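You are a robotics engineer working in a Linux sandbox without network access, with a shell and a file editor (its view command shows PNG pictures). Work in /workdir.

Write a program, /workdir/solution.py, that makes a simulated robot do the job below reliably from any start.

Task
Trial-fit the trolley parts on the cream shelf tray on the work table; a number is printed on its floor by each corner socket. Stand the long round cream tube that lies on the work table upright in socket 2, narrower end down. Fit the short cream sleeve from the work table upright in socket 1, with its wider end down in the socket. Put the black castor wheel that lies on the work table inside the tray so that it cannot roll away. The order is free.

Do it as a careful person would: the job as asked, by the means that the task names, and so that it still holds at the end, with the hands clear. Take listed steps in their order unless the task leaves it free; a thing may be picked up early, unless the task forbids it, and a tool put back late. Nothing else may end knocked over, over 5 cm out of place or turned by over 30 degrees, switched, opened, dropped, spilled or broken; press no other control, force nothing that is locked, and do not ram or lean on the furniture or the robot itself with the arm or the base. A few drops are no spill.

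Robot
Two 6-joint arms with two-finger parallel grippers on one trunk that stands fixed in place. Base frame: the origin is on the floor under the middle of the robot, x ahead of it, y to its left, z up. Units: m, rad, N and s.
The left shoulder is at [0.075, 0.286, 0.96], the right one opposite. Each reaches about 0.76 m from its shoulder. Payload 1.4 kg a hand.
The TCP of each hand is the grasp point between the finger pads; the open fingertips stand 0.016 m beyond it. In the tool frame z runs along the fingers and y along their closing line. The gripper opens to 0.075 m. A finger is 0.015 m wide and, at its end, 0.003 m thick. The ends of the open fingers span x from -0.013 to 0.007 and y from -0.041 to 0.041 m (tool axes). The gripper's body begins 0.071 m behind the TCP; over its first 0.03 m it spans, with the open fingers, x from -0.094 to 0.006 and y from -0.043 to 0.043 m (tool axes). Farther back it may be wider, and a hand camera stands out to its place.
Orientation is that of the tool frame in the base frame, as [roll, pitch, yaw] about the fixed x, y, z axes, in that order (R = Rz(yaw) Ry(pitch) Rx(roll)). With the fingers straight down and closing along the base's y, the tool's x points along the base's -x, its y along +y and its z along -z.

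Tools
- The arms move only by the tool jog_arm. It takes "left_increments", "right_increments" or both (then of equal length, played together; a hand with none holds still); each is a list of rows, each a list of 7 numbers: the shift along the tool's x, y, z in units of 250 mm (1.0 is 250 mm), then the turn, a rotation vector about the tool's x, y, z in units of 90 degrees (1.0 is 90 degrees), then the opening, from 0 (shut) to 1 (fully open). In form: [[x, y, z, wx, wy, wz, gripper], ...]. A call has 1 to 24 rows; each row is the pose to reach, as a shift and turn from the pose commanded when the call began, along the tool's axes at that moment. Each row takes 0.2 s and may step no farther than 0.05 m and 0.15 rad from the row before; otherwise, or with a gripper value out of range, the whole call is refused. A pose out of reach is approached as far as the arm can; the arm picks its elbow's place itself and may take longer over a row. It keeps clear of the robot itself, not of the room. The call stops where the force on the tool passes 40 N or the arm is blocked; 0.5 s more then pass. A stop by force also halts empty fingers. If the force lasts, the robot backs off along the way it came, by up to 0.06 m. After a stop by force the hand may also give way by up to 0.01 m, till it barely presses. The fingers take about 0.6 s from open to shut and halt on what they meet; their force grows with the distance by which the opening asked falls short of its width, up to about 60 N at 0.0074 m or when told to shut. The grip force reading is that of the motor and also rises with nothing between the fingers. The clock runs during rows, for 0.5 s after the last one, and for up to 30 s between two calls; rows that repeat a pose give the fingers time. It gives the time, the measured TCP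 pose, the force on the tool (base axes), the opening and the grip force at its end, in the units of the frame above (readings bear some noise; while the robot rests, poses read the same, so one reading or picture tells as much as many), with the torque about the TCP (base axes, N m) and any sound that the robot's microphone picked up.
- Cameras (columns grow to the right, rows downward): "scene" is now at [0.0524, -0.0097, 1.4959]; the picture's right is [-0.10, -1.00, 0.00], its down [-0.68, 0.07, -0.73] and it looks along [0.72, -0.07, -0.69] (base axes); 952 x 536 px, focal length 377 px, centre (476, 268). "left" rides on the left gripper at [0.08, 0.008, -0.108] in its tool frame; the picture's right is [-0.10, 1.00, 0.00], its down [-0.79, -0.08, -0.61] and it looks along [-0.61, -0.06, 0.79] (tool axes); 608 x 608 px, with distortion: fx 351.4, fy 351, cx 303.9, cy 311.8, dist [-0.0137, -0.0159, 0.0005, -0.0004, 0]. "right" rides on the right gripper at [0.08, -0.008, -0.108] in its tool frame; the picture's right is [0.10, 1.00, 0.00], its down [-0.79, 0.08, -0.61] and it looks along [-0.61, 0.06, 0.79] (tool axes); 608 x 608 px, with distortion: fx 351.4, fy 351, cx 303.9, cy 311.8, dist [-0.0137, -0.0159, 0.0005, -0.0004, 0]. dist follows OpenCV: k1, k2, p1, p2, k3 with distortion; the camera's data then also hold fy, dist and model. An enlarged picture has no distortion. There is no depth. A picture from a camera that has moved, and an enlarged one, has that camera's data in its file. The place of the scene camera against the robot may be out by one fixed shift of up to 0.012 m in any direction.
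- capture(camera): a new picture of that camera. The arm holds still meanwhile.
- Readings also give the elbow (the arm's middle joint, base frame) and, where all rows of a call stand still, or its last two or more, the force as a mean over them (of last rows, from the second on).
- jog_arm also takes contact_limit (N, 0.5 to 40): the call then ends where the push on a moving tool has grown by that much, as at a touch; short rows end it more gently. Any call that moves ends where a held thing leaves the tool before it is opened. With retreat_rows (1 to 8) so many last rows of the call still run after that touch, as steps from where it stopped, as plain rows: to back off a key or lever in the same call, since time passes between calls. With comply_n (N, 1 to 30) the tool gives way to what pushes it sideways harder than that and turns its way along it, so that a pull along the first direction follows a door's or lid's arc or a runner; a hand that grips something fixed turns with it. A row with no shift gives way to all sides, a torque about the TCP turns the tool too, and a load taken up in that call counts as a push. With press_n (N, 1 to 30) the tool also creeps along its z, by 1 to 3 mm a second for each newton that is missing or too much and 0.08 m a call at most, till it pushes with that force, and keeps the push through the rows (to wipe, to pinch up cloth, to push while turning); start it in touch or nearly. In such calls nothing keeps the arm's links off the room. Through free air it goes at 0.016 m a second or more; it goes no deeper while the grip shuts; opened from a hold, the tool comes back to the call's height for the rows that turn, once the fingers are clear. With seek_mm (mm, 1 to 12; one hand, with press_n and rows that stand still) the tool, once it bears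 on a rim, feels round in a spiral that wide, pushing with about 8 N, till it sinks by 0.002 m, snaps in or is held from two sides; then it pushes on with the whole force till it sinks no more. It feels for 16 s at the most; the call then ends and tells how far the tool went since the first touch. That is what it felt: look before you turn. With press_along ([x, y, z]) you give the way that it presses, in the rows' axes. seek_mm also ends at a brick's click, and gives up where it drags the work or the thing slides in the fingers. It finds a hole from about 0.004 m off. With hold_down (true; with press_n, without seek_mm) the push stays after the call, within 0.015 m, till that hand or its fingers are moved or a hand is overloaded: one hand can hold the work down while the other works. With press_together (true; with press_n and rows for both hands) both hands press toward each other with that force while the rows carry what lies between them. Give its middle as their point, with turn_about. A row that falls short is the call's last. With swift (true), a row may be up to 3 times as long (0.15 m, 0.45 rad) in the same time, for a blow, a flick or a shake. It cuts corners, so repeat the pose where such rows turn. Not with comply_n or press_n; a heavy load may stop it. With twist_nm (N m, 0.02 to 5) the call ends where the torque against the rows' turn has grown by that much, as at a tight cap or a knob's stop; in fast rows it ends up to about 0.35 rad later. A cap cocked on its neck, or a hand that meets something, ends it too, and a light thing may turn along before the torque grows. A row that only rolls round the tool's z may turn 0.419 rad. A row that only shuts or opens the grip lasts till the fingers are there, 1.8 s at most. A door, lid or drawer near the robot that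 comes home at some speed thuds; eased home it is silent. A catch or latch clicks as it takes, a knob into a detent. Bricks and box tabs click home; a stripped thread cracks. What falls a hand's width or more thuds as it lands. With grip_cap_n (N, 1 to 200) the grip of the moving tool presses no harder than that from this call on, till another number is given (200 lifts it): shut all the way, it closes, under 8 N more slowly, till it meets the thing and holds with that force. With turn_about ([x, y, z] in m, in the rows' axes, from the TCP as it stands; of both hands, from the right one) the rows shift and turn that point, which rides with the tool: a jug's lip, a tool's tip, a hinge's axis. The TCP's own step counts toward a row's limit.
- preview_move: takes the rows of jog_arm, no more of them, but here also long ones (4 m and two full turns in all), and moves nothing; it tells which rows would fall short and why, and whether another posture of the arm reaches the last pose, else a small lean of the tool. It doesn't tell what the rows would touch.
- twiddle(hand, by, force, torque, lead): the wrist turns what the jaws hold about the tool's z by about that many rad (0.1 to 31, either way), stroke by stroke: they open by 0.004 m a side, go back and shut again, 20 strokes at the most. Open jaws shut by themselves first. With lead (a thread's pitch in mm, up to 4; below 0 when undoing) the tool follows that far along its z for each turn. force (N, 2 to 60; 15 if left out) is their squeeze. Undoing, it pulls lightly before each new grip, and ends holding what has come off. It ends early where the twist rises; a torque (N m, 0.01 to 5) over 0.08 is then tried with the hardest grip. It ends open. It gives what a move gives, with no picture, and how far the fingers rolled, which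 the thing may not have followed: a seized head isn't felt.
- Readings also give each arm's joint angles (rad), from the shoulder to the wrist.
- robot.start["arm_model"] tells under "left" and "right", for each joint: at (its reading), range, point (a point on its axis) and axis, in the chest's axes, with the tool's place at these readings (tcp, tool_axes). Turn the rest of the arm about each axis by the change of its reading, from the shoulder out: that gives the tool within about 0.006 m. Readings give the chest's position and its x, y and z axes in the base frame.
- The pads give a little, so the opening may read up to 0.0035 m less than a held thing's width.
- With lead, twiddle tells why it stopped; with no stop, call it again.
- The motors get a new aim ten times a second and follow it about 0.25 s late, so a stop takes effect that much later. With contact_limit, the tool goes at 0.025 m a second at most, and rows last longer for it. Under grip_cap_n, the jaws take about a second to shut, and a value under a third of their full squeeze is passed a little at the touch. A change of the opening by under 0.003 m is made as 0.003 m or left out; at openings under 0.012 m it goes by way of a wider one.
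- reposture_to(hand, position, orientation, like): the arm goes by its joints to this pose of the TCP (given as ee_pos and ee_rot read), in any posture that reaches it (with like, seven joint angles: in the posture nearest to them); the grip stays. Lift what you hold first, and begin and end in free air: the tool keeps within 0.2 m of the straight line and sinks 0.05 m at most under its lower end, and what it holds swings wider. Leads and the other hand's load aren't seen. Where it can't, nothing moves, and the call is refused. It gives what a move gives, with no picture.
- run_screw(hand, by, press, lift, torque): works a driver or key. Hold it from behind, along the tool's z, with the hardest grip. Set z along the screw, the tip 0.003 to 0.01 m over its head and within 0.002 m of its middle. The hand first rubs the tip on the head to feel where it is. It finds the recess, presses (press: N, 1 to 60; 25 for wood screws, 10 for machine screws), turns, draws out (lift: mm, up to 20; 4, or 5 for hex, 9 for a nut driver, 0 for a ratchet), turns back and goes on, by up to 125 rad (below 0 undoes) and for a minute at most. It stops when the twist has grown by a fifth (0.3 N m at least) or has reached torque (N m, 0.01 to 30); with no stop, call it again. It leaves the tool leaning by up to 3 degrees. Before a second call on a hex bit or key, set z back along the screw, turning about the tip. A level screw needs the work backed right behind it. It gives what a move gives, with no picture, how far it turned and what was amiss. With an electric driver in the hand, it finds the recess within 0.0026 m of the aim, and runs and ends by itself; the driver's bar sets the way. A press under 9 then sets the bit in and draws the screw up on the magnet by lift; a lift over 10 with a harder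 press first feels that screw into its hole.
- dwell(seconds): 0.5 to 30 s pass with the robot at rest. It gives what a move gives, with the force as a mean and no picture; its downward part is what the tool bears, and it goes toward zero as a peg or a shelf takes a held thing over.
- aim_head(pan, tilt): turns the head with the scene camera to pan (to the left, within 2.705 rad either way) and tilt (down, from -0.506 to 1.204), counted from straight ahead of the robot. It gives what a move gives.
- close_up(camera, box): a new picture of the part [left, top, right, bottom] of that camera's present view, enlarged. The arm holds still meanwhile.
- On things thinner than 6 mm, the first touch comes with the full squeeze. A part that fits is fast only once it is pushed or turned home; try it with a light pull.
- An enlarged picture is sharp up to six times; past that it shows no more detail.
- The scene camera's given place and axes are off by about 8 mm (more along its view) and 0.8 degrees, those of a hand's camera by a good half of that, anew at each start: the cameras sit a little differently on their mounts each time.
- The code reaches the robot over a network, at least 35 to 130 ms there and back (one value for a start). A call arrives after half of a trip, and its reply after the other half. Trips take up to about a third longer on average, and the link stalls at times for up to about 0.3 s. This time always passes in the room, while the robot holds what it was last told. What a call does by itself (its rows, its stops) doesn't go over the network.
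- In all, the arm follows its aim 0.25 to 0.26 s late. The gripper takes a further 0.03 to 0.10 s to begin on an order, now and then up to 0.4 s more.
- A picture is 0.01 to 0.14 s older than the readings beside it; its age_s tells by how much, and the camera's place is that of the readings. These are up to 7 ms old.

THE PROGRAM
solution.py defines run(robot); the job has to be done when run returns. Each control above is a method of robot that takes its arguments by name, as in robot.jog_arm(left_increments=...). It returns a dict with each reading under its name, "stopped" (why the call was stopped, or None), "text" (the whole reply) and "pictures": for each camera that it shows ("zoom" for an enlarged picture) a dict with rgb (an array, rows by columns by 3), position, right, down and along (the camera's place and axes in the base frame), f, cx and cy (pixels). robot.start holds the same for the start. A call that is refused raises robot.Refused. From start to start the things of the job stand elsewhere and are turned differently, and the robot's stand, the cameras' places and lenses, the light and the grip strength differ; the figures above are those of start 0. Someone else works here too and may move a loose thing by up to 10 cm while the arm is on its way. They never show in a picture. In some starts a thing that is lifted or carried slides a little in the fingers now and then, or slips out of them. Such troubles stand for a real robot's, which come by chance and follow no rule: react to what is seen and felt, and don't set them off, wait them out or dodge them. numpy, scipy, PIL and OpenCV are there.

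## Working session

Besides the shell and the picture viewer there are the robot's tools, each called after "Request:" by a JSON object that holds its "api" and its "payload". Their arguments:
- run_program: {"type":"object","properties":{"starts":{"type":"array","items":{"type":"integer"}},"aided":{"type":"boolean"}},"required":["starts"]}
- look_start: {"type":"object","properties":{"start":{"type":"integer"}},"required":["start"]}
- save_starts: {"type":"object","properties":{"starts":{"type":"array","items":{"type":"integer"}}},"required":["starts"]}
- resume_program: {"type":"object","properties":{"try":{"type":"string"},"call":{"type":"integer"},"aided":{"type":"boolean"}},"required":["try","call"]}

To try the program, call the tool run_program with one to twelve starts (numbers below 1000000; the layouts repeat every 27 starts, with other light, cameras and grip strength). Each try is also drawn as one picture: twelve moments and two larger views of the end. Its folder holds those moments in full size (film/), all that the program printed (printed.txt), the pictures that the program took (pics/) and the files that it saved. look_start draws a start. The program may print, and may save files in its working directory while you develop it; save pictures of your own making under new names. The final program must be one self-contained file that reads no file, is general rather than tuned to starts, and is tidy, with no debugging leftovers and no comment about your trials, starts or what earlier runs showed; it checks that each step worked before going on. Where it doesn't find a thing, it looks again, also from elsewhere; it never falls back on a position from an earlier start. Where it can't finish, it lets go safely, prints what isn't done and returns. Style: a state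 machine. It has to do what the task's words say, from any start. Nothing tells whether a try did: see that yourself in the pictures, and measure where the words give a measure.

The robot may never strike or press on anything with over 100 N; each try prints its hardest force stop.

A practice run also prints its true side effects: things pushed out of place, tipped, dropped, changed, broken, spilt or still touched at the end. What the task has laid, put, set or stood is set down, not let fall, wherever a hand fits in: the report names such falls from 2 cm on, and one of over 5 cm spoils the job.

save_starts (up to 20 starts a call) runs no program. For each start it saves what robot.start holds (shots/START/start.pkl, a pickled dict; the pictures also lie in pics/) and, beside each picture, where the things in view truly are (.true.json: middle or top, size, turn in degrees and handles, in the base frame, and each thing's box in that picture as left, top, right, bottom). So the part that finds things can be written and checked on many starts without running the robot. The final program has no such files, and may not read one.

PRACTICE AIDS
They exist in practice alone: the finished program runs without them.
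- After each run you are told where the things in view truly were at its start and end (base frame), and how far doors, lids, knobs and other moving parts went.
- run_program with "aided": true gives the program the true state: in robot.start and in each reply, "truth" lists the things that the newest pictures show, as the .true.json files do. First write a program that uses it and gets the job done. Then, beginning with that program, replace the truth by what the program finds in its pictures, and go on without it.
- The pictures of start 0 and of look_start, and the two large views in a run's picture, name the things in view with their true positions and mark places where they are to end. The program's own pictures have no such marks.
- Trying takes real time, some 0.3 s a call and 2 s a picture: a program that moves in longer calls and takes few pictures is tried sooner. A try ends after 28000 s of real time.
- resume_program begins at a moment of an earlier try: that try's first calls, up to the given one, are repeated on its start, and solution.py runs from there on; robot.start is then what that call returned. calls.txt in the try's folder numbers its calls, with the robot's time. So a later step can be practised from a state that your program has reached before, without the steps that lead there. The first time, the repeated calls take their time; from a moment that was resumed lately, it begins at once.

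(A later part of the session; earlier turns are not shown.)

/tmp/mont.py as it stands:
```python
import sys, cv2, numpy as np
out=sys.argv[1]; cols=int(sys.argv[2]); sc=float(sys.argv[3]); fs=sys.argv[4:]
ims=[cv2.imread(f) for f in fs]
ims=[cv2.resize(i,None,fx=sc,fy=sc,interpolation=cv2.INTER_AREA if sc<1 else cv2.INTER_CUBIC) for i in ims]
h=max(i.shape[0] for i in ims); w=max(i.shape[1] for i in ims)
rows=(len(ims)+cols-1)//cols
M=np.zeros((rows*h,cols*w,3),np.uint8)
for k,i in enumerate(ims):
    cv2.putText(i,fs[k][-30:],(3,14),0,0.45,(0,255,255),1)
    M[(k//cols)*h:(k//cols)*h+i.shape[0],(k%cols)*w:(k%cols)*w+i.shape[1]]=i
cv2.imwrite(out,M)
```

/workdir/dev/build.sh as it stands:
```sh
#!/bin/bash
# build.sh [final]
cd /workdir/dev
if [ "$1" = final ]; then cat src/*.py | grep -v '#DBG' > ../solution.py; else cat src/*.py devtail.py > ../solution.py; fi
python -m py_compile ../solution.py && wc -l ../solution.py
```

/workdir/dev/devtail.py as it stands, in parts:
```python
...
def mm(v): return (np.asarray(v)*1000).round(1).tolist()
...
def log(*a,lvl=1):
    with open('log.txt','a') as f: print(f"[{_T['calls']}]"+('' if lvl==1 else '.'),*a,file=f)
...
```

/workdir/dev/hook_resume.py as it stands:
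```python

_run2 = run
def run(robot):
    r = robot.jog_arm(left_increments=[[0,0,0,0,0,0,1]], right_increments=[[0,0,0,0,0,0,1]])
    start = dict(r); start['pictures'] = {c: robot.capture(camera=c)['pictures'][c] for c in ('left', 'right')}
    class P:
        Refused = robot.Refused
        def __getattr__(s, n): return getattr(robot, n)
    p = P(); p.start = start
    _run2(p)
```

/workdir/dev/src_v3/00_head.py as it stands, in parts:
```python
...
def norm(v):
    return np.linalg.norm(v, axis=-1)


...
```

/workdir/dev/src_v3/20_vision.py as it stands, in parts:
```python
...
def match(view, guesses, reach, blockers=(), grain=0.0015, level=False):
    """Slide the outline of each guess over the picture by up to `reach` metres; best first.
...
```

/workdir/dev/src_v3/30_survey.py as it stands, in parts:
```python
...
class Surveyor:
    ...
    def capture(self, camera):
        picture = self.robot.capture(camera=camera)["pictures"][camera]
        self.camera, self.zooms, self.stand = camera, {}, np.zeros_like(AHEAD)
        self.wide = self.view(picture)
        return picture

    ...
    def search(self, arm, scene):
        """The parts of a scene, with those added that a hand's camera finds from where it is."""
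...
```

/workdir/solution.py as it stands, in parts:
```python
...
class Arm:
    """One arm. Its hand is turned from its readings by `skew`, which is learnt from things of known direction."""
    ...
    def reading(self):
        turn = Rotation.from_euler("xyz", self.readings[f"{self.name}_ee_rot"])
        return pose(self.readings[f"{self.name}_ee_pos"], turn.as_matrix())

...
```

View /tmp/m1.png

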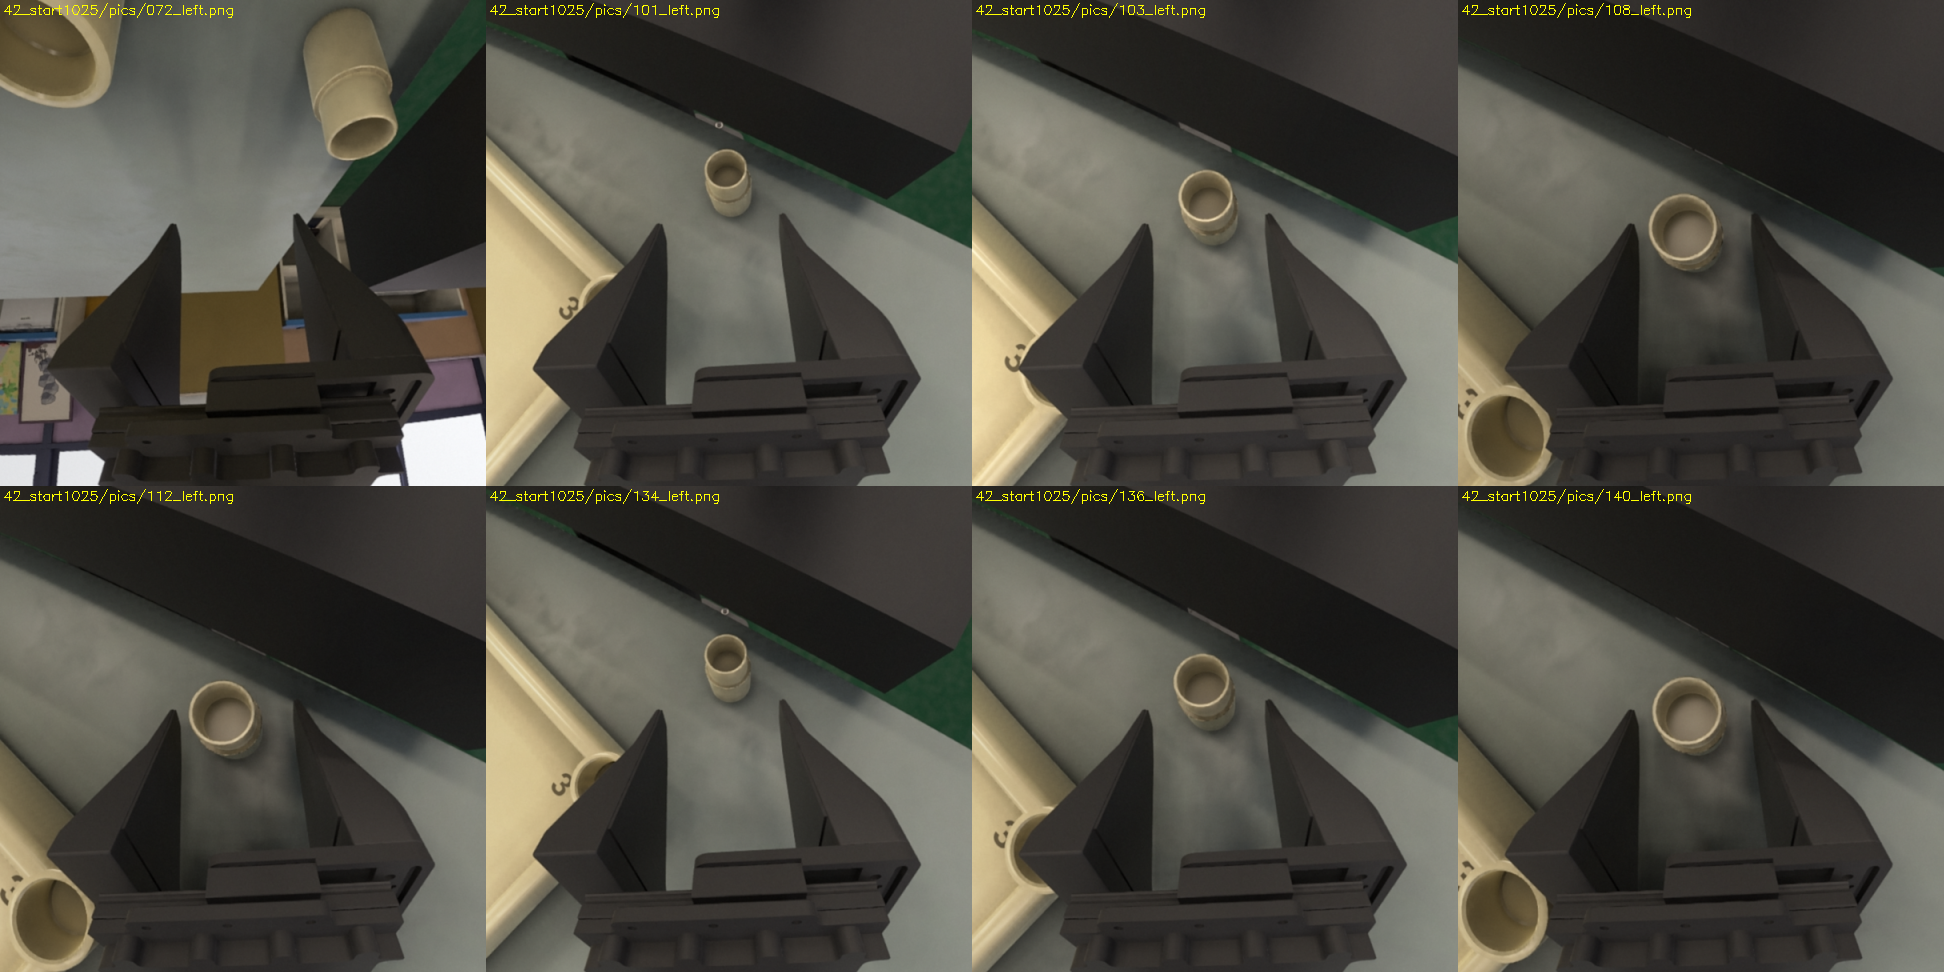

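View /tmp/m2.png

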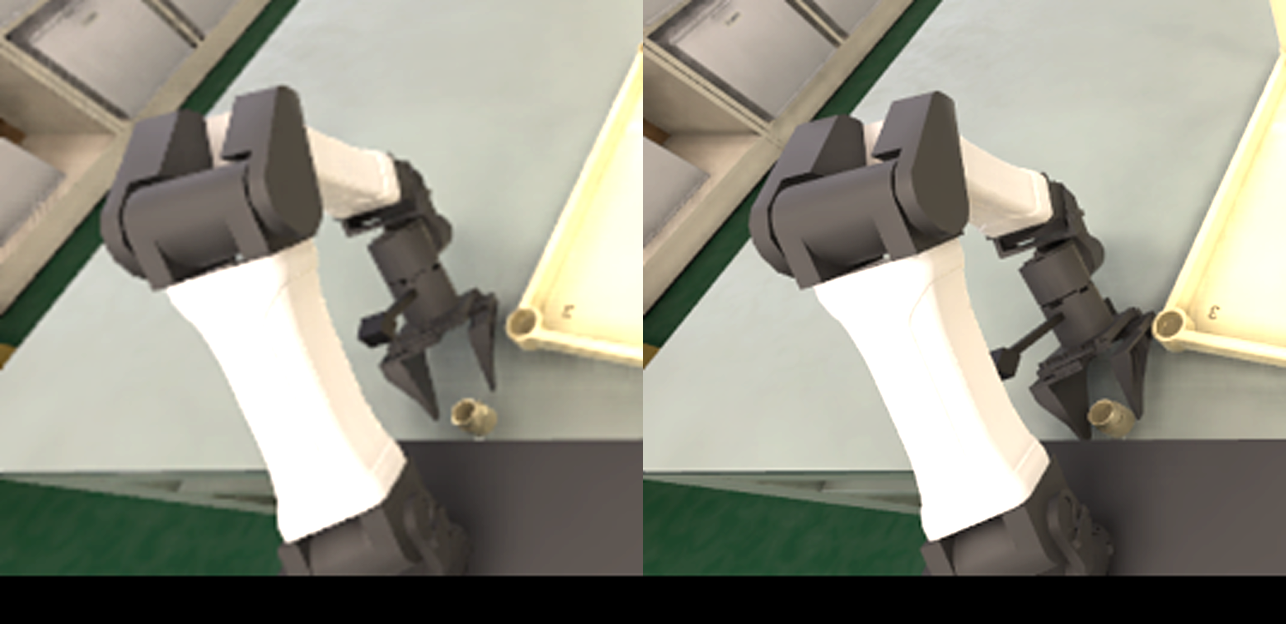

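```bash
cd /workdir; dev/build.sh; cat dev/hook_resume.py >> solution.py; cat >> solution.py <<'E'

_follow = Arm.follow
def _f(self, poses):
    try: _follow(self, poses)
    finally:
        r = self.readings
        log("     at", mm(self.reading.origin), "joints", np.round(r[self.name + "_joint angles"], 2).tolist(), "F", r[self.name + "_contact_force"], "T", r[self.name + "_ft_torque"], lvl=2)
        if "fell short" in r["text"] or "reach" in r["text"] or "itself" in r["text"]: log("TXT", r["text"][:600].replace("\n", " | "))
Arm.follow = _f
MAX_ROUNDS = 3
E
```

```text
2049 ../solution.py
```

Request:
{"api": "resume_program", "payload": {"try": "042_start1025", "call": 61, "aided": true}}

```text
start 1025: the program ran to its end; ended at 263 s after 95 calls; force stops 1, the hardest at 42 N; side effects: none; picture: runs/043_start1025/film.png
truly, at the start (base frame, m): trolley post middle [0.452, -0.271, 0.777], turned -124.0 degrees; castor middle [0.296, -0.285, 0.768], turned 140.0 degrees; shelf tray top [0.518, 0.098, 0.771], turned 78.0 degrees; short sleeve middle [0.243, 0.399, 0.787], turned 135.0 degrees; shelf tray socket number 1 top [0.728, -0.116, 0.785], turned 78.0 degrees; castor wheel middle [0.273, -0.302, 0.799], turned to 57.9 degrees (shut 0.0, open 360.0); castor swivel middle [0.274, -0.3, 0.784], turned to -8.3 degrees (shut 0.0, open 360.0); castor wheel middle [0.263, -0.309, 0.778], turned to 58.6 degrees (shut 0.0, open 360.0); shelf tray middle [0.518, 0.098, 0.783], turned 78.0 degrees
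truly, at the end (base frame, m): trolley post middle [0.452, -0.271, 0.777], turned -124.0 degrees; shelf tray socket number 2 top [0.797, 0.207, 0.785], turned 78.0 degrees; castor middle [0.382, 0.144, 0.792], turned -139.0 degrees; shelf tray top [0.518, 0.096, 0.771], turned 78.0 degrees; short sleeve middle [0.2, 0.335, 0.787], turned 136.0 degrees; shelf tray socket number 1 top [0.729, -0.116, 0.785], turned 78.0 degrees
truly, parts that move: castor wheel turns from 0 (shut) to 360 (open) degrees: 57.9 at the start, 57.9 to 58.6 on the way, 57.9 at the end; castor swivel turns from 0 (shut) to 360 (open) degrees: -8.3 at the start, -9.4 to -8.3 on the way, -9.4 at the end; castor wheel turns from 0 (shut) to 360 (open) degrees: 59.3 at the start, 58 to 59.3 on the way, 58 at the end; castor wheel turns from 0 (shut) to 360 (open) degrees: 59.3 at the start, 59.3 to 63.3 on the way, 63.3 at the end; castor wheel turns from 0 (shut) to 360 (open) degrees: 59.3 at the start, 59.3 to 63.3 on the way, 63.3 at the end; castor wheel turns from 0 (shut) to 360 (open) degrees: 59.3 at the start, 59.3 to 63.3 on the way, 63.3 at the end; castor wheel turns from 0 (shut) to 360 (open) degrees: 59.3 at the start, 59.3 to 63.3 on the way, 63.3 at the end; castor wheel turns from 0 (shut) to 360 (open) degrees: 59.3 at the start, 25.9 to 63.6 on the way, 26.1 at the end
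pick: the left arm was stopped: stopped in row 3 (left hand): the force on the tool passed its limit at 42 N (the readings are from after the stop); the commanded pose is now the measured one
Not done: short sleeve, long tube.
```

```bash
cd /workdir; grep -n "move \|TROUBLE" runs/043_start1025/log.txt | cut -c1-200; awk '/move short sleeve PICK/{p=1} p' runs/043_start1025/log.txt | grep -v "cand \|sockets" | cut -c1-210 | head -60
```

```text
25:[19] move castor wheel PICK left [0.   0.   0.26 0.   1.  ] [390.0, 105.0, 792.0] [0.3, -0.5, -62.1] False
107:[62] move short sleeve PICK left [ 0.02  0.   -0.79  0.8   0.  ] [530.0, 105.0, 770.5] [0.2, -0.4, -58.0] False
141:[78] TROUBLE the left arm was stopped: stopped in row 3 (left hand): the force on the tool passed its limit at 42 N (the readings are from after the stop); the commanded pose is now the measured o
[62] move short sleeve PICK left [ 0.02  0.   -0.79  0.8   0.  ] [530.0, 105.0, 770.5] [0.2, -0.4, -58.0] False
[62] == PICK
[63].    jog 24 [192.5, -53.2, -113.4] miss [-1.8, 2.8, 3.1] [-3.6, -3.9, 0.7]
[64].    jog 17 [40.9, -121.5, -62.3] miss [0.8, 4.3, 1.4] [0.2, 1.1, 1.7]
[64].      at [238.8, 362.3, 839.2] joints [-0.4, 0.76, 0.0, 1.8, 1.36, 1.51, 0.07] F [0.2, 1.1, 1.7] T [0.07, 0.03, 0.03]
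[65]   sight Round (0.81, [-10.1, 5.3, -2.8], [0.0, -2.6, -0.0])
[65]   off 0.08 [-4.7, 1.9, 0.9] [0.3, -1.5, -0.2]
[66].    jog 5 [-26.9, -12.2, -35.7] miss [-1.6, -0.8, 2.1] [0.7, 0.9, 0.5]
[66].      at [210.3, 349.3, 805.6] joints [-0.4, 0.76, 0.0, 1.97, 1.17, 1.51, 0.07] F [0.7, 0.9, 0.5] T [-0.01, 0.09, 0.02]
[67]   sight Round (0.77, [-0.3, -0.2, 0.3], [-0.1, 0.0, -0.1])
[67]   off 0.035 [-3.1, -0.4, 0.4] [0.1, -0.9, 0.2]
[68].    jog 4 [-20.1, -11.3, -27.1] miss [4.2, 3.0, 3.7] [2.7, 3.3, 5.6]
[68].      at [194.4, 341.0, 782.2] joints [-0.39, 0.78, 0.0, 2.07, 1.03, 1.51, 0.07] F [2.7, 3.3, 5.6] T [0.46, -0.78, 0.03]
[69].    jog 2 [-4.2, -3.0, -3.7] miss [1.6, 2.2, 2.7] [5.7, 2.8, 8.3]
[69].      at [191.8, 340.2, 781.2] joints [-0.39, 0.78, 0.0, 2.08, 1.02, 1.51, 0.07] F [5.7, 2.8, 8.3] T [0.72, -0.85, -0.14]
[70].    jog 2 [-1.6, -2.2, -2.7] miss [1.5, 2.0, 2.3] [4.8, 4.2, 11.6]
[70].      at [191.7, 340.0, 780.8] joints [-0.39, 0.78, 0.0, 2.08, 1.02, 1.51, 0.08] F [4.8, 4.2, 11.6] T [0.72, -1.13, 0.06]
[71]   sight Round (0.78, [2.3, -1.7, 3.1], [1.4, 1.8, 1.4])
[71]   off 0.0 [1.7, -2.0, 5.9] [-3.1, 0.9, 0.2]
[72].    jog 2 [-3.8, -4.1, -3.2] miss [3.6, 4.2, 4.0] [2.8, 2.9, 16.4]
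[72].      at [191.5, 340.1, 781.6] joints [-0.39, 0.79, 0.0, 2.07, 1.03, 1.51, 0.07] F [2.8, 2.9, 16.4] T [1.25, -1.18, 0.04]
[73].    jog 2 [-3.6, -4.2, -4.0] miss [2.9, 5.1, 4.5] [5.5, 3.3, 21.8]
[73].      at [190.8, 341.0, 782.1] joints [-0.4, 0.8, 0.0, 2.07, 1.04, 1.51, 0.06] F [5.5, 3.3, 21.8] T [1.82, -1.69, -0.08]
[74].    jog 2 [-2.9, -5.1, -4.5] miss [2.4, 5.1, 4.6] [8.0, 4.6, 26.4]
[74].      at [190.3, 341.0, 782.2] joints [-0.4, 0.8, 0.0, 2.06, 1.04, 1.51, 0.05] F [8.0, 4.6, 26.4] T [2.29, -1.97, -0.27]
[75].    jog 3 [6.5, 9.3, 8.5] miss [-6.9, -6.2, -3.6] [4.6, 0.4, 21.0]
[75].      at [189.9, 344.1, 787.1] joints [-0.41, 0.81, 0.0, 2.04, 1.08, 1.5, 0.02] F [4.6, 0.4, 21.0] T [1.97, -1.46, -0.6]
[76]   sight Round (0.78, [-0.2, -2.2, 3.8], [2.5, 2.2, 2.6])
[76]   off 0.0 [-4.0, -7.0, 13.8] [-3.8, -0.9, 0.9]
[77].    jog 3 [-3.2, -8.7, -13.0] miss [2.4, 8.4, 12.9] [8.2, 5.6, 28.2]
[77].      at [189.1, 343.8, 787.0] joints [-0.42, 0.84, 0.0, 2.02, 1.1, 1.5, 0.01] F [8.2, 5.6, 28.2] T [2.85, -2.13, -0.45]
[78] TEXT stopped in row 3 (left hand): the force on the tool passed its limit at 42 N (the readings are from after the stop); the commanded pose is now the measured one
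[78].    jog 3 [-2.4, -8.4, -12.9] miss [-1.7, 10.5, 20.0] [-1.0, -0.7, 2.5]
[78].      at [185.0, 345.9, 794.1] joints [-0.42, 0.83, 0.0, 2.02, 1.13, 1.53, 0.03] F [-1.0, -0.7, 2.5] T [0.02, 0.19, -0.02]
[78] TROUBLE the left arm was stopped: stopped in row 3 (left hand): the force on the tool passed its limit at 42 N (the readings are from after the stop); the commanded pose is now the measured one
[78] == RECOVER
[79].    jog 1 [0.0, 0.0, 0.0] miss [1.6, -0.3, -1.8] [-1.3, -0.5, 3.8]
[79].      at [186.6, 345.6, 792.3] joints [-0.42, 0.83, 0.0, 2.02, 1.12, 1.52, 0.02] F [-1.3, -0.5, 3.8] T [0.39, -0.26, -0.03]
[80].    jog 7 [16.4, 8.6, 66.8] miss [-0.7, -1.6, -10.8] [-0.6, -0.3, -2.1]
[80].      at [202.3, 352.6, 848.3] joints [-0.42, 0.69, 0.0, 1.95, 1.33, 1.51, 0.0] F [-0.6, -0.3, -2.1] T [0.07, 0.0, -0.04]
[80] == SURVEY
[81].    jog 24 [20.6, 123.6, 171.7] miss [-0.5, 3.0, 2.2] [3.4, 1.0, 2.1]
[82].    jog 18 [-217.5, 57.5, 0.0] miss [-0.9, 3.4, 0.3] [-0.2, 2.7, 1.8]
[82].      at [4.6, 537.1, 1020.3] joints [-1.81, -0.02, 0.0, 1.67, 1.4, 1.56, -0.01] F [-0.2, 2.7, 1.8] T [-0.01, -0.01, 0.02]
[92] tray [507.2, 92.8, 805.0] 78.5 0.86 {1: 0, 2: 1, 3: 2, 4: 3} from home [0.3, -1.6, 0.0] 0.3 true [0.518, 0.096, 0.771]
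[92]    castor wheel [384.5, 103.5, 794.0] q 0.73 lean 0.6 head 115.0 err [-10.5, -2.5, 2.0] None DONE 
[92]    short sleeve [187.9, 331.1, 784.4] q 0.65 lean 0.3 head 52.4 err [-12.1, -3.9, -2.6] 0  [-531.7, 449.6, -47.6]
[92]    trolley post [442.6, -274.5, 777.2] q 0.81 lean 90.3 head -33.7 err [-9.4, -3.5, 0.2] 90  [-483.8, -384.9, -27.0]
[92] == CHOOSE
[92] == FINISH
```

Request:
{"api": "resume_program", "payload": {"try": "042_start1025", "call": 520, "aided": true}}

```text
start 1025: the program ran to its end; ended at 990 s after 95 calls; force stops 5, the hardest at 44 N; side effects: none; picture: runs/044_start1025/film.png
truly, at the start (base frame, m): trolley post middle [0.452, -0.271, 0.777], turned -124.0 degrees; castor middle [0.296, -0.285, 0.768], turned 140.0 degrees; shelf tray top [0.518, 0.098, 0.771], turned 78.0 degrees; short sleeve middle [0.243, 0.399, 0.787], turned 135.0 degrees; shelf tray socket number 1 top [0.728, -0.116, 0.785], turned 78.0 degrees; castor wheel middle [0.273, -0.302, 0.799], turned to 57.9 degrees (shut 0.0, open 360.0); castor swivel middle [0.274, -0.3, 0.784], turned to -8.3 degrees (shut 0.0, open 360.0); castor wheel middle [0.263, -0.309, 0.778], turned to 58.6 degrees (shut 0.0, open 360.0); shelf tray middle [0.518, 0.098, 0.783], turned 78.0 degrees
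truly, at the end (base frame, m): trolley post middle [0.266, 0.61, 0.778], turned -14.0 degrees; shelf tray socket number 2 top [0.79, 0.209, 0.785], turned 79.0 degrees; castor middle [0.357, 0.114, 0.792], turned -155.0 degrees; shelf tray top [0.514, 0.093, 0.771], turned 79.0 degrees; short sleeve middle [0.198, 0.337, 0.787], turned 136.0 degrees; shelf tray socket number 1 top [0.73, -0.115, 0.785], turned 79.0 degrees; castor swivel middle [0.359, 0.083, 0.792], turned to -9.3 degrees (shut 0.0, open 360.0); castor wheel middle [0.36, 0.073, 0.804], turned to 50.0 degrees (shut 0.0, open 360.0); castor wheel middle [0.36, 0.073, 0.78], turned to 49.0 degrees (shut 0.0, open 360.0); shelf tray middle [0.514, 0.093, 0.783], turned 79.0 degrees
truly, parts that move: castor wheel turns from 0 (shut) to 360 (open) degrees: 57.9 at the start, 57.9 to 58.6 on the way, 58.6 at the end; castor swivel turns from 0 (shut) to 360 (open) degrees: -8.3 at the start, -9.3 to -8.3 on the way, -9.3 at the end; castor wheel turns from 0 (shut) to 360 (open) degrees: 59.3 at the start, 59.3 to 64 on the way, 64 at the end; castor wheel turns from 0 (shut) to 360 (open) degrees: 59.3 at the start, 50 to 59.3 on the way, 50 at the end; castor wheel turns from 0 (shut) to 360 (open) degrees: 59.3 at the start, 59.3 to 62.8 on the way, 62.8 at the end; castor wheel turns from 0 (shut) to 360 (open) degrees: 58.2 at the start, 58.2 to 59.3 on the way, 59.3 at the end; castor wheel turns from 0 (shut) to 360 (open) degrees: 58.2 at the start, 58.2 to 59.3 on the way, 58.2 at the end; castor wheel turns from 0 (shut) to 360 (open) degrees: 59.3 at the start, 58.2 to 59.3 on the way, 59.3 at the end
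pick: the hand doesn't get to the short sleeve
survey: the left hand fell short of its way
survey: the left hand fell short of its way
survey: the left hand fell short of its way
Not done: short sleeve, long tube.
```

```bash
cd /workdir; tail -42 runs/042_start1025/calls.txt | tr '\n' ';'; echo; grep -v "cand \|sockets" runs/044_start1025/log.txt | cut -c1-700 | head -24
```

```text
479 823.6 s close_up;480 823.8 s close_up;481 823.9 s close_up;482 824.0 s close_up;483 824.7 s close_up;484 824.9 s close_up;485 825.2 s close_up;486 825.5 s close_up;487 826.3 s close_up;488 833.7 s jog_arm;489 838.0 s jog_arm;490 838.0 s capture;491 839.9 s jog_arm;492 840.0 s capture;493 841.5 s jog_arm;494 842.5 s jog_arm;495 843.6 s jog_arm;496 843.7 s capture;497 844.8 s jog_arm;498 845.8 s jog_arm;499 846.9 s jog_arm;500 848.1 s jog_arm;501 848.2 s capture;502 849.5 s jog_arm;503 850.7 s jog_arm;504 851.7 s jog_arm;505 851.8 s capture;506 852.7 s jog_arm;507 854.6 s jog_arm;508 855.4 s jog_arm;509 856.2 s jog_arm;510 857.0 s jog_arm;511 857.8 s jog_arm;512 858.6 s jog_arm;513 859.5 s jog_arm;514 860.3 s jog_arm;515 861.1 s jog_arm;516 861.9 s jog_arm;517 862.8 s jog_arm;518 863.6 s jog_arm;519 864.4 s jog_arm;520 865.2 s jog_arm;
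[0] calib left ([0.4, -3.6, -1.9], 0.91)
[0] calib right ([2.6, 2.2, -6.0], 0.94)
[0] == SURVEY
[1].    jog 24 [-140.2, 152.9, 33.1] miss [2.4, -1.4, -3.2] [0.2, -1.9, -3.5]
[2].    jog 7 [-60.0, 9.8, 15.0] miss [1.7, -2.2, -4.6] [-0.2, 1.6, -0.7]
[2].      at [7.2, 531.5, 1015.4] joints [-1.81, -0.03, 0.0, 1.7, 1.39, 1.55, -0.01] F [-0.2, 1.6, -0.7] T [0.0, -0.04, -0.03]
[20] tray [503.2, 89.4, 805.0] 79.7 0.86 {1: 0, 2: 1, 3: 2, 4: 3} from home [0.0, 0.0, 0.0] 0.0 true [0.514, 0.093, 0.771]
[20]    castor wheel [359.0, 64.7, 794.4] q 0.76 lean 0.6 head 64.5 err None None  
[20]    short sleeve [186.3, 332.8, 785.1] q 0.67 lean 0.4 head 56.1 err [-11.7, -4.2, -1.9] 0  [-533.4, 450.3, -46.9]
[20]    trolley post [252.9, 606.1, 776.7] q 0.81 lean 90.1 head 76.5 err [-13.1, -3.9, -1.3] 90  [-565.5, 233.8, -28.0]
[20] == CHOOSE
[20] move castor wheel PICK left [0.   0.   0.26 0.   1.  ] [355.0, 70.0, 792.0] [0.3, -0.5, -64.5] False
[20] == PICK
[21].    jog 24 [243.2, -9.2, -53.0] miss [-4.8, 4.7, 1.9] [-2.9, -3.5, -2.6]
[22].    jog 24 [149.6, -248.1, -58.4] miss [1.2, 9.7, 1.1] [0.6, 0.4, 1.2]
[23].    jog 15 [-43.9, -188.4, -35.3] miss [3.4, 9.7, -3.7] [-0.3, 1.1, 1.2]
[23].      at [359.5, 95.5, 865.0] joints [0.6, 0.38, 0.0, 1.82, 0.77, 1.39, -0.78] F [-0.3, 1.1, 1.2] T [0.02, -0.01, 0.01]
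[24]   sight Wheel (0.76, [-11.2, 10.4, -3.1], [-3.3, -2.7, 0.8])
[24]   off 0.08 [-20.7, 5.4, -4.5] [-1.3, -0.1, -1.0]
[25].    jog 3 [8.6, -17.8, 9.4] miss [-0.3, 1.1, -2.8] [-2.6, 3.2, -0.2]
[25].      at [367.8, 78.8, 871.6] joints [0.62, 0.41, 0.0, 1.74, 0.79, 1.38, -0.78] F [-2.6, 3.2, -0.2] T [-0.01, -0.02, 0.0]
[26]   sight Wheel (0.78, [-0.1, 0.5, -0.1], [-2.4, -2.3, 0.6])
[26]   off 0.08 [-1.9, 0.6, -2.5] [0.1, 0.3, 0.1]
[27].    jog 5 [2.4, -12.9, -40.5] miss [1.5, -2.5, 3.4] [-0.2, 0.3, 2.1]
```

```bash
cd /workdir; awk '/move short sleeve PICK/{p=1} p' runs/044_start1025/log.txt | grep -v "cand \|sockets" | cut -c1-620 | tail -42 | head -30
```

```text
[83]   off 0.0 [-9.4, -10.4, 25.9] [-1.8, -0.6, 0.9]
[83] TROUBLE the hand doesn't get to the short sleeve
[83] == RECOVER
[84].    jog 1 [0.0, 0.0, 0.0] miss [0.0, 0.0, 0.0] [8.6, 0.9, 24.2]
[84].      at [190.1, 351.2, 793.9] joints [-0.48, 0.83, 0.0, 2.01, 1.13, 1.46, -0.07] F [8.6, 0.9, 24.2] T [2.19, -1.71, -0.71]
[85].    jog 7 [15.0, 10.8, 66.8] miss [-13.8, -10.8, -62.8] [7.1, 2.5, 7.0]
[85] SHORT , approached as far as the arm can: row 3 (row 3: the arm would meet the robot's body; short by 0.01 m and 0.0 rad)
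[85].      at [191.3, 351.2, 797.9] joints [-0.5, 0.82, 0.0, 2.0, 1.15, 1.44, -0.1] F [7.1, 2.5, 7.0] T [0.92, -0.64, -0.35]
[85] TXT t: 984.0 | left_ee_pos: [0.1913, 0.3512, 0.7979] | left_ee_rot: [-2.906, -0.813, -2.784] | left_contact_force: [7.1, 2.5, 7.0] | left_ft_torque: [0.92, -0.64, -0.35] | left_width: 0.0588 | left_gripper_force: 0.0 | left_joint angles: [-0.497, 0.817, 0.0, 2.005, 1.15, 1.438, -0.096] | left_elbow: [0.2471, 0.401, 1.141] | left hand out of reach, approached as far as the arm can: row 3 (row 3: the arm would meet the robot's body; short by 0.01 m and 0.0 rad) | right_ee_pos: [0.0056, -0.5323, 1.0163] | right_ee_rot: [3.138, 0.082, 1.342] | right_contact_force: [0.3, -0.6, 0.2] | right_ft_torque: [-0.02, 0.01
[85] == SURVEY
[86].    jog 24 [-39.9, 156.4, 101.2] miss [39.9, -156.4, -101.2] [7.5, 3.0, 7.1]
[86] SHORT , approached as far as the arm can: row 1 (row 1: the arm would meet the robot's body; short by 0.008 m and 0.035 rad)
[86].      at [191.3, 351.2, 797.9] joints [-0.5, 0.82, 0.0, 2.0, 1.15, 1.44, -0.1] F [7.5, 3.0, 7.1] T [0.93, -0.62, -0.36]
[86] TXT t: 984.8 | left_ee_pos: [0.1913, 0.3512, 0.7979] | left_ee_rot: [-2.906, -0.813, -2.784] | left_contact_force: [7.5, 3.0, 7.1] | left_ft_torque: [0.93, -0.62, -0.36] | left_width: 0.0588 | left_gripper_force: 0.1 | left_joint angles: [-0.497, 0.817, 0.0, 2.005, 1.15, 1.438, -0.096] | left_elbow: [0.2471, 0.401, 1.141] | left hand out of reach, approached as far as the arm can: row 1 (row 1: the arm would meet the robot's body; short by 0.008 m and 0.035 rad) | right_ee_pos: [0.0056, -0.5323, 1.0163] | right_ee_rot: [3.138, 0.082, 1.342] | right_contact_force: [-0.4, -0.3, -1.2] | right_ft_torque: [0.02, 
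[86] TROUBLE the left hand fell short of its way
[86] == RECOVER
[87].    jog 1 [0.0, 0.0, 0.0] miss [0.0, 0.0, 0.0] [6.6, 2.1, 7.3]
[87].      at [191.3, 351.2, 797.9] joints [-0.5, 0.82, 0.0, 2.0, 1.15, 1.44, -0.1] F [6.6, 2.1, 7.3] T [0.95, -0.59, -0.34]
[88].    jog 7 [14.5, 11.6, 66.7] miss [-14.5, -11.6, -66.7] [8.2, 2.4, 7.6]
[88] SHORT , approached as far as the arm can: row 1 (row 1: the arm would meet the robot's body; short by 0.012 m and 0.0 rad)
[88].      at [191.3, 351.2, 797.9] joints [-0.5, 0.82, 0.0, 2.01, 1.15, 1.44, -0.1] F [8.2, 2.4, 7.6] T [0.95, -0.62, -0.34]
[88] TXT t: 986.4 | left_ee_pos: [0.1913, 0.3512, 0.7979] | left_ee_rot: [-2.906, -0.813, -2.784] | left_contact_force: [8.2, 2.4, 7.6] | left_ft_torque: [0.95, -0.62, -0.34] | left_width: 0.0588 | left_gripper_force: 0.0 | left_joint angles: [-0.497, 0.817, 0.0, 2.007, 1.15, 1.438, -0.096] | left_elbow: [0.2471, 0.401, 1.141] | left hand out of reach, approached as far as the arm can: row 1 (row 1: the arm would meet the robot's body; short by 0.012 m and 0.0 rad) | right_ee_pos: [0.0056, -0.5323, 1.0163] | right_ee_rot: [3.138, 0.082, 1.342] | right_contact_force: [0.7, -0.9, -0.7] | right_ft_torque: [-0.02, 0.
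[88] == SURVEY
[89].    jog 24 [-39.9, 156.4, 101.2] miss [39.7, -156.6, -101.2] [6.9, 0.7, 8.1]
[89] SHORT , approached as far as the arm can: row 1 (row 1: the arm would meet the robot's body; short by 0.006 m and 0.035 rad)
[89].      at [191.1, 351.0, 797.9] joints [-0.5, 0.81, 0.0, 2.01, 1.15, 1.43, -0.1] F [6.9, 0.7, 8.1] T [1.07, -0.82, -0.45]
[89] TXT t: 987.3 | left_ee_pos: [0.1911, 0.351, 0.7979] | left_ee_rot: [-2.896, -0.808, -2.78] | left_contact_force: [6.9, 0.7, 8.1] | left_ft_torque: [1.07, -0.82, -0.45] | left_width: 0.0588 | left_gripper_force: 0.0 | left_joint angles: [-0.504, 0.813, 0.0, 2.011, 1.147, 1.431, -0.101] | left_elbow: [0.2448, 0.4021, 1.1409] | left hand out of reach, approached as far as the arm can: row 1 (row 1: the arm would meet the robot's body; short by 0.006 m and 0.035 rad) | right_ee_pos: [0.0056, -0.5323, 1.0163] | right_ee_rot: [3.138, 0.082, 1.342] | right_contact_force: [0.7, -0.6, 0.0] | right_ft_torque: [-0.01, 
[89] TROUBLE the left hand fell short of its way
[89] == RECOVER
[90].    jog 1 [0.0, 0.0, 0.0] miss [0.1, -0.1, 0.1] [5.7, 2.5, 7.4]
```

```bash
cd /workdir; tail -3 runs/044_start1025/calls.txt; cat > solution.py <<'E'
import numpy as np
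from scipy.spatial.transform import Rotation
def run(robot):
    r = robot.start
    R = Rotation.from_euler('xyz', r['left_ee_rot']).as_matrix(); print(r['left_ee_pos'], R.round(2).tolist())
    up = np.array([0,0,1.]); x = np.array([1.,0,0]); a = R[:,2]
    for name, d in dict(up=.05*up, x=.03*x, back=-.04*a, backup=.05*(up-a), xup=.024*x+.05*up, xup2=.024*x+.05*(up-.5*a), xup3=.012*x+.05*up, xup4=.04*x+.05*up).items():
        n = int(np.linalg.norm(d)/.012)+1
        rows = [[*(R.T@d*k/n/.25).tolist(),0,0,0,.8] for k in range(1,n+1)]
        t = robot.preview_move(left_increments=rows)['text']
        print(name, t[:200].replace('\n',' | '))
E
```

```text
613 988.1 s jog_arm
614 988.9 s jog_arm
615 989.7 s jog_arm
```

```bash
cd /workdir; cat > dev/t33.py <<'E'
import glob,re,numpy as np,json
rows=[]
for f in sorted(glob.glob('/workdir/runs/0[2-4]*/log.txt')):
    L=open(f).read().split('\n'); state=None; J=[]
    for i,l in enumerate(L):
        m=re.search(r'== (\w+)',l)
        if m: state=m.group(1)
        m=re.match(r'\[(\d+)\]\.\s+jog \d+ (\[.*?\]) miss (\[.*?\]) (\[.*?\])',l)
        if m:
            J.append((int(m.group(1)),*(np.array(json.loads(m.group(k))) for k in (2,3,4))))
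            if len(J)==3 and np.abs(J[1][1]+J[0][2]).max()<.35 and np.abs(J[2][1]+J[1][2]).max()<.35 and np.linalg.norm(J[0][2])>2.9:
                nxt=next((x for x in L[i+1:i+8] if ' off ' in x or 'pinched' in x or 'left ' in x or 'miss rtz' in x or 'wall' in x),'')
                rows.append((f.split('/')[3],J[0][0],state,[round(float(np.linalg.norm(j[2])),1) for j in J],np.round(np.linalg.norm(J[2][3]-J[0][3]),1),J[2][3].tolist(),nxt[:60]))
                J=[]
            J=J[-2:]
        elif ' at ' not in l: J=[]
print(len(rows))
big=[r for r in rows if r[3][2]>4.5 and r[2]!='SLIDE_TRAY']
for r in big: print(*r)
print(np.histogram([r[3][2] for r in rows if r[2]!='SLIDE_TRAY'],[0,2,3,4,5,6,8,12,50]))
E
python dev/t33.py | cut -c1-200
```

```text
230
020_start29 31 CARRY_TO_SOCKET [13.6, 8.6, 6.9] 2.0 [-1.7, 1.7, -1.6] [34]   miss rtz [-10.0, -1.5, 29.0] [3.7, 1.8, -0.0] skew [-
021_start24 22 PICK [6.2, 5.7, 5.5] 7.1 [-3.1, -2.5, 9.2] [25]   off 0 [-2.4, -4.4, 3.9] [0.9, -0.9, -0.2]
021_start24 26 PICK [6.3, 6.0, 5.7] 4.6 [-6.9, -3.5, 14.3] [29]   off 0 [-2.3, -4.4, 3.8] [0.8, -0.8, -0.2]
021_start24 30 PICK [5.6, 5.4, 5.1] 4.4 [-12.7, -4.5, 19.1] [33]   off 0 [-2.5, -4.3, 3.6] [0.9, -0.8, -0.4]
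021_start24 34 PICK [5.9, 5.6, 5.3] 9.5 [-21.7, -7.0, 23.9] [37]   off 0 [-2.7, -4.2, 3.3] [1.2, -0.7, -0.5]
021_start24 38 PICK [5.7, 5.5, 5.2] 3.2 [-16.0, -6.2, 28.3] [41]   off 0 [-2.6, -4.2, 3.3] [0.9, -0.8, -0.4]
021_start24 72 PICK [8.3, 7.4, 5.3] 7.1 [0.8, 0.8, -1.7] [75]   off 0 [-10.1, 1.1, 3.1] [0.1, -1.0, 0.2]
021_start24 178 CARRY_TO_SOCKET [9.8, 6.4, 6.5] 2.5 [0.0, -0.1, -0.8] [181]   miss rtz [-36.7, 3.6, 29.7] [-0.2, -1.2, 0.0] skew [
021_start24 331 PICK [6.8, 6.0, 5.6] 3.4 [2.7, 3.2, 3.0] [334]   off 0 [2.2, -1.8, -0.3] [0.4, 1.5, -0.4]
024_start80 103 PICK [4.2, 6.5, 7.6] 4.4 [-0.2, 0.5, -2.7] [106]   off 0.0 [-9.8, 2.5, 0.0] [-0.2, -0.6, 0.0]
027_start124 192 PICK [3.4, 3.4, 5.2] 3.8 [7.0, -8.9, -2.0] [195]   off 0.0 [-5.4, -1.7, -0.6] [-1.0, -1.0, -0.1]
029_start108 66 PICK [3.9, 6.9, 6.7] 5.1 [4.5, 0.0, -2.6] [69]   off 0.0 [-6.6, -1.9, -4.0] [-0.1, -1.0, 0.0]
029_start114 155 PICK [4.4, 4.7, 4.6] 2.7 [-0.7, 0.8, -0.2] [158]   off 0.0 [0.8, 1.9, -5.5] [-0.1, -0.5, 0.0]
029_start134 116 PICK [7.7, 5.5, 6.3] 3.3 [-1.0, -1.3, -0.9] [119]   off 0.0 [-5.9, -2.6, -2.0] [1.1, -0.7, -0.1]
029_start7 96 PICK [4.6, 7.3, 9.0] 10.4 [-1.4, -1.2, -0.7] 
029_start7 206 PICK [3.3, 3.0, 17.5] 10.1 [0.1, 0.4, -1.6] 
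029_start7 407 PICK [3.5, 8.5, 10.3] 16.7 [3.3, 3.9, -1.4] 
029_start7 587 PICK [27.1, 8.5, 6.5] 8.2 [-2.4, -4.1, -0.9] [590]   off 0.0 [0.9, -0.1, 18.4] [0.9, 1.1, -0.1]
030_start61 146 PICK [4.0, 7.3, 6.2] 3.1 [0.1, -0.4, -2.9] [149]   off 0.0 [-6.4, 3.3, -1.9] [0.4, 0.5, -0.1]
033_start40 173 PICK [8.1, 6.1, 5.5] 2.5 [2.9, 2.7, -0.6] [176]   off 0.0 [-5.6, -1.3, -2.7] [1.1, -1.8, 0.1]
033_start40 183 CARRY_TO_SOCKET [13.3, 7.4, 5.8] 15.1 [-7.4, -2.3, -0.6] [186]   miss rtz [-35.3, 1.2, 35.5] [0.9, -1.6, 0.0] skew [0
035_start1015 133 PICK [3.4, 3.4, 6.8] 12.3 [2.9, 1.2, -0.4] [136]   off 0.0 [-5.7, 0.4, -4.7] [3.3, -1.8, 0.4]
037_start1015 23 PICK [6.7, 6.7, 6.1] 2.6 [-0.1, -0.2, 4.1] 
037_start1015 172 PICK [10.7, 10.3, 7.0] 2.2 [3.6, 3.2, -1.9] [175]   off 0.035 [6.1, -1.1, -0.7] [-0.8, 1.1, 0.4]
037_start1015 179 PICK [4.5, 5.7, 6.7] 4.7 [5.1, 4.3, -1.9] [182]   off 0.0 [-6.5, -0.9, -5.0] [0.6, -0.5, -0.2]
037_start1015 268 PICK [8.4, 5.3, 4.8] 3.7 [-1.9, 2.2, -0.6] [271]   off 0.0 [-2.4, -0.6, -2.8] [-0.2, 0.6, 0.2]
040_start1012 128 PICK [4.1, 6.6, 6.3] 3.4 [2.0, 1.8, -2.0] [131]   off 0.0 [-7.5, 3.8, -0.7] [1.3, -1.3, -0.1]
041_start2049 201 PICK [10.8, 11.8, 11.3] 3.0 [-7.1, -2.2, 6.1] [204]   off 0.035 [9.7, -8.4, 5.6] [-1.0, 1.5, -0.6]
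041_start2049 205 PICK [13.2, 12.5, 11.7] 3.8 [-4.9, 0.6, 12.0] [209]   off 0.035 [10.0, -8.7, 6.8] [0.4, -1.6, 0.2]
041_start2049 210 PICK [16.3, 15.2, 7.3] 10.2 [-4.8, -0.9, 10.7] [213]   off 0.035 [8.4, -5.8, 1.2] [-1.0, 1.7, 0.2]
041_start2049 214 PICK [24.8, 28.0, 26.8] 8.8 [-5.2, -2.1, 13.3] [217]   off 0.0 [23.9, -4.4, 10.0] [-2.1, 3.1, -0.1]
043_start1025 72 PICK [6.8, 7.4, 7.3] 11.4 [8.0, 4.6, 26.4] [76]   off 0.0 [-4.0, -7.0, 13.8] [-3.8, -0.9, 0.9]
044_start1025 70 PICK [8.7, 5.5, 5.4] 7.3 [7.4, 3.7, 10.0] [73]   off 0.0 [4.7, -1.2, 5.1] [-1.7, 1.3, 0.2]
044_start1025 79 PICK [14.7, 12.8, 11.1] 16.1 [8.9, 5.6, 32.6] [83]   off 0.0 [-9.4, -10.4, 25.9] [-1.8, -0.6, 0.9]
(array([29, 22, 17, 14, 11, 14,  5,  2]), array([ 0,  2,  3,  4,  5,  6,  8, 12, 50]))
```

Request:
{"api": "resume_program", "payload": {"try": "044_start1025", "call": 615}}

```text
start 1025: the program ran to its end; ended at 991 s after 8 calls; force stops 0; side effects: none; picture: runs/045_start1025/film.png
truly, at the start (base frame, m): trolley post middle [0.452, -0.271, 0.777], turned -124.0 degrees; castor middle [0.296, -0.285, 0.768], turned 140.0 degrees; shelf tray top [0.518, 0.098, 0.771], turned 78.0 degrees; short sleeve middle [0.243, 0.399, 0.787], turned 135.0 degrees; shelf tray socket number 1 top [0.728, -0.116, 0.785], turned 78.0 degrees; castor wheel middle [0.273, -0.302, 0.799], turned to 57.9 degrees (shut 0.0, open 360.0); castor swivel middle [0.274, -0.3, 0.784], turned to -8.3 degrees (shut 0.0, open 360.0); castor wheel middle [0.263, -0.309, 0.778], turned to 58.6 degrees (shut 0.0, open 360.0); shelf tray middle [0.518, 0.098, 0.783], turned 78.0 degrees
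truly, at the end (base frame, m): trolley post middle [0.266, 0.61, 0.778], turned -14.0 degrees; shelf tray socket number 2 top [0.79, 0.209, 0.785], turned 79.0 degrees; castor middle [0.357, 0.113, 0.792], turned -155.0 degrees; shelf tray top [0.514, 0.093, 0.771], turned 79.0 degrees; short sleeve middle [0.198, 0.337, 0.787], turned 136.0 degrees; shelf tray socket number 1 top [0.73, -0.115, 0.785], turned 79.0 degrees; castor swivel middle [0.358, 0.083, 0.792], turned to -9.2 degrees (shut 0.0, open 360.0); castor wheel middle [0.359, 0.073, 0.804], turned to 50.1 degrees (shut 0.0, open 360.0); castor wheel middle [0.359, 0.073, 0.78], turned to 49.7 degrees (shut 0.0, open 360.0); shelf tray middle [0.514, 0.093, 0.783], turned 79.0 degrees
truly, parts that move: castor wheel turns from 0 (shut) to 360 (open) degrees: 57.9 at the start, 57.9 to 58.6 on the way, 58.6 at the end; castor swivel turns from 0 (shut) to 360 (open) degrees: -8.3 at the start, -9.2 to -8.3 on the way, -9.2 at the end; castor wheel turns from 0 (shut) to 360 (open) degrees: 59.3 at the start, 58.2 to 59.3 on the way, 59.3 at the end; castor wheel turns from 0 (shut) to 360 (open) degrees: 49 at the start, 49 to 49.7 on the way, 49.7 at the end; castor wheel turns from 0 (shut) to 360 (open) degrees: 49 at the start, 49 to 49.7 on the way, 49.7 at the end; castor wheel turns from 0 (shut) to 360 (open) degrees: 49.9 at the start, 49.9 to 50 on the way, 50 at the end; castor wheel turns from 0 (shut) to 360 (open) degrees: 49.9 at the start, 49.9 to 50 on the way, 50 at the end; castor wheel turns from 0 (shut) to 360 (open) degrees: 49.9 at the start, 49.9 to 50 on the way, 50 at the end
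[0.1917, 0.3506, 0.7978] [[-0.64, -0.5, -0.57], [-0.24, 0.85, -0.47], [0.72, -0.16, -0.67]]
up left hand would fall short: row 1, 2, 3, 4, 5 (row 1: the arm would meet the robot's body; short by 0.01 m and 0.0 rad; no clear posture reaches the last pose from here)
x every row is in reach
back every row is in reach
backup left hand would fall short: row 1, 2, 3, 4, 5, 6, 7, 8 (row 1: the arm would meet the robot's body; short by 0.012 m and 0.0 rad; another posture of the arm reaches the last pose)
xup left hand would fall short: row 1, 2, 3, 4, 5 (row 1: the arm would meet the robot's body; short by 0.011 m and 0.0 rad; another posture of the arm reaches the last pose)
xup2 left hand would fall short: row 1, 2, 3, 4, 5, 6, 7 (row 1: the arm would meet the robot's body; short by 0.011 m and 0.0 rad; another posture of the arm reaches the last pose)
xup3 left hand would fall short: row 1, 2, 3, 4, 5 (row 1: the arm would meet the robot's body; short by 0.011 m and 0.0 rad; another posture of the arm reaches the last pose)
xup4 left hand would fall short: row 1, 2 (row 1: the arm would meet the robot's body; short by 0.011 m and 0.0 rad; another posture of the arm reaches the last pose)
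```

```bash
cd /workdir; cat > dev/t34.py <<'E'
import glob,re,numpy as np,json
rows=[]
for f in sorted(glob.glob('/workdir/runs/0[2-4]*/log.txt')):
    L=open(f).read().split('\n'); state=None; cur=None
    for i,l in enumerate(L):
        m=re.search(r'== (\w+)',l)
        if m:
            state=m.group(1); cur=None
            if state=='PICK': cur=dict(f=f.split('/')[3],move=L[i-1][:50],F=[],offs=[],open=True); rows.append(cur)
        if not cur or not cur['open']: continue
        m=re.match(r'\[(\d+)\]\.\s+jog (\d+) (\[.*?\]) miss (\[.*?\]) (\[.*?\])',l)
        if m:
            if m.group(2)=='1' and cur['offs']: cur['open']=False; continue
            F=json.loads(m.group(5))
            if not cur['offs']: cur['F']=[F]
            else: cur['F'].append(F)
        m=re.search(r' off ([\d.]+) (\[.*?\])',l)
        if m: cur['offs'].append((float(m.group(1)),round(float(np.linalg.norm(json.loads(m.group(2)))),1)))
rows=[r for r in rows if len(r['F'])>1]
print(len(rows))
z=np.array([max(F[2] for F in r['F']) for r in rows]); print(np.histogram(z,[-9,2,4,5,6,7,8,10,15,50]))
b=np.array([r['F'][0][2] for r in rows]); print(np.histogram(b,[-19,-4,-2,0,2,4,6,8,50]))
for r in rows:
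    if max(F[2] for F in r['F'])>6: print(r['f'],r['move'][:45],[F[2] for F in r['F']][:12],r['offs'][-3:])
E
python dev/t34.py | cut -c1-220
```

```text
387
(array([227, 149,   2,   4,   0,   0,   0,   0,   5]), array([-9,  2,  4,  5,  6,  7,  8, 10, 15, 50]))
(array([  0,   1,  62, 293,  31,   0,   0,   0]), array([-19,  -4,  -2,   0,   2,   4,   6,   8,  50]))
021_start24 [14] move castor wheel right [0.   0.   0.79  [-0.3, 1.2, 0.9, 3.7, 6.2, 9.2, 9.8, 11.7, 14.3, 14.9, 18.7, 19.1] [(0.0, 6.1), (0.0, 6.0), (0.0, 5.9)]
039_start1012 [709] move castor wheel PICK right [ 0.    0. [-0.1, 1.5, 5.9, 9.0, 11.7, 15.7, 19.7, 23.3, 18.3, 22.4, 24.3, 28.1] [(0.0, 7.2), (0.0, 6.0), (0.0, 5.4)]
041_start2049 [194] move long tube PICK right [0.08 0.   2. [0.0, 0.2, 3.6, 4.5, 6.1, 8.5, 10.8, 12.0, 9.6, 10.2, 10.1, 10.7] [(0.035, 14.9), (0.035, 10.3), (0.0, 26.3)]
043_start1025 [62] move short sleeve PICK left [ 0.02  0.   [1.7, 0.5, 5.6, 8.3, 11.6, 16.4, 21.8, 26.4, 21.0, 28.2, 2.5] [(0.035, 3.2), (0.0, 6.5), (0.0, 16.0)]
044_start1025 [62] move short sleeve PICK left [ 0.02  0.   [1.4, 0.6, 0.7, 4.7, 6.2, 10.0, 9.3, 8.3, 9.2, 8.3, 17.5, 27.2] [(0.0, 7.0), (0.0, 12.1), (0.0, 29.5)]
```

```bash
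cd /workdir; cat > solution.py <<'E'
import numpy as np
def run(robot):
    r = robot.start
    print(r['t'], r['right_ee_pos'], r['right_ee_rot'], r['right_width'], r['text'][-260:])
    for i in range(8):
        r = robot.capture(camera='scene')
        print(r['t'], [(t['name'], t.get('centre', t.get('pivot'))) for t in r.get('truth', []) if t['name'] == 'castor'])
        robot.dwell(seconds=0.5)
E
P=runs/042_start1032/pics; python /tmp/mont.py /tmp/m1.png 3 0.8 $P/029_right.png $P/037_right.png $P/041_right.png; cat $P/041_right.json
```

```text
{"position": [0.3788, -0.4194, 0.8705], "right": [-0.5841, 0.8111, -0.031], "down": [0.4549, 0.3587, 0.8151], "along": [0.6722, 0.462, -0.5785], "f": 351.4, "cx": 303.9, "cy": 311.8, "fy": 351.0, "dist": [-0.0137, -0.0159, 0.0005, -0.0004, 0], "model": "radial", "age_s": 0.034}
```

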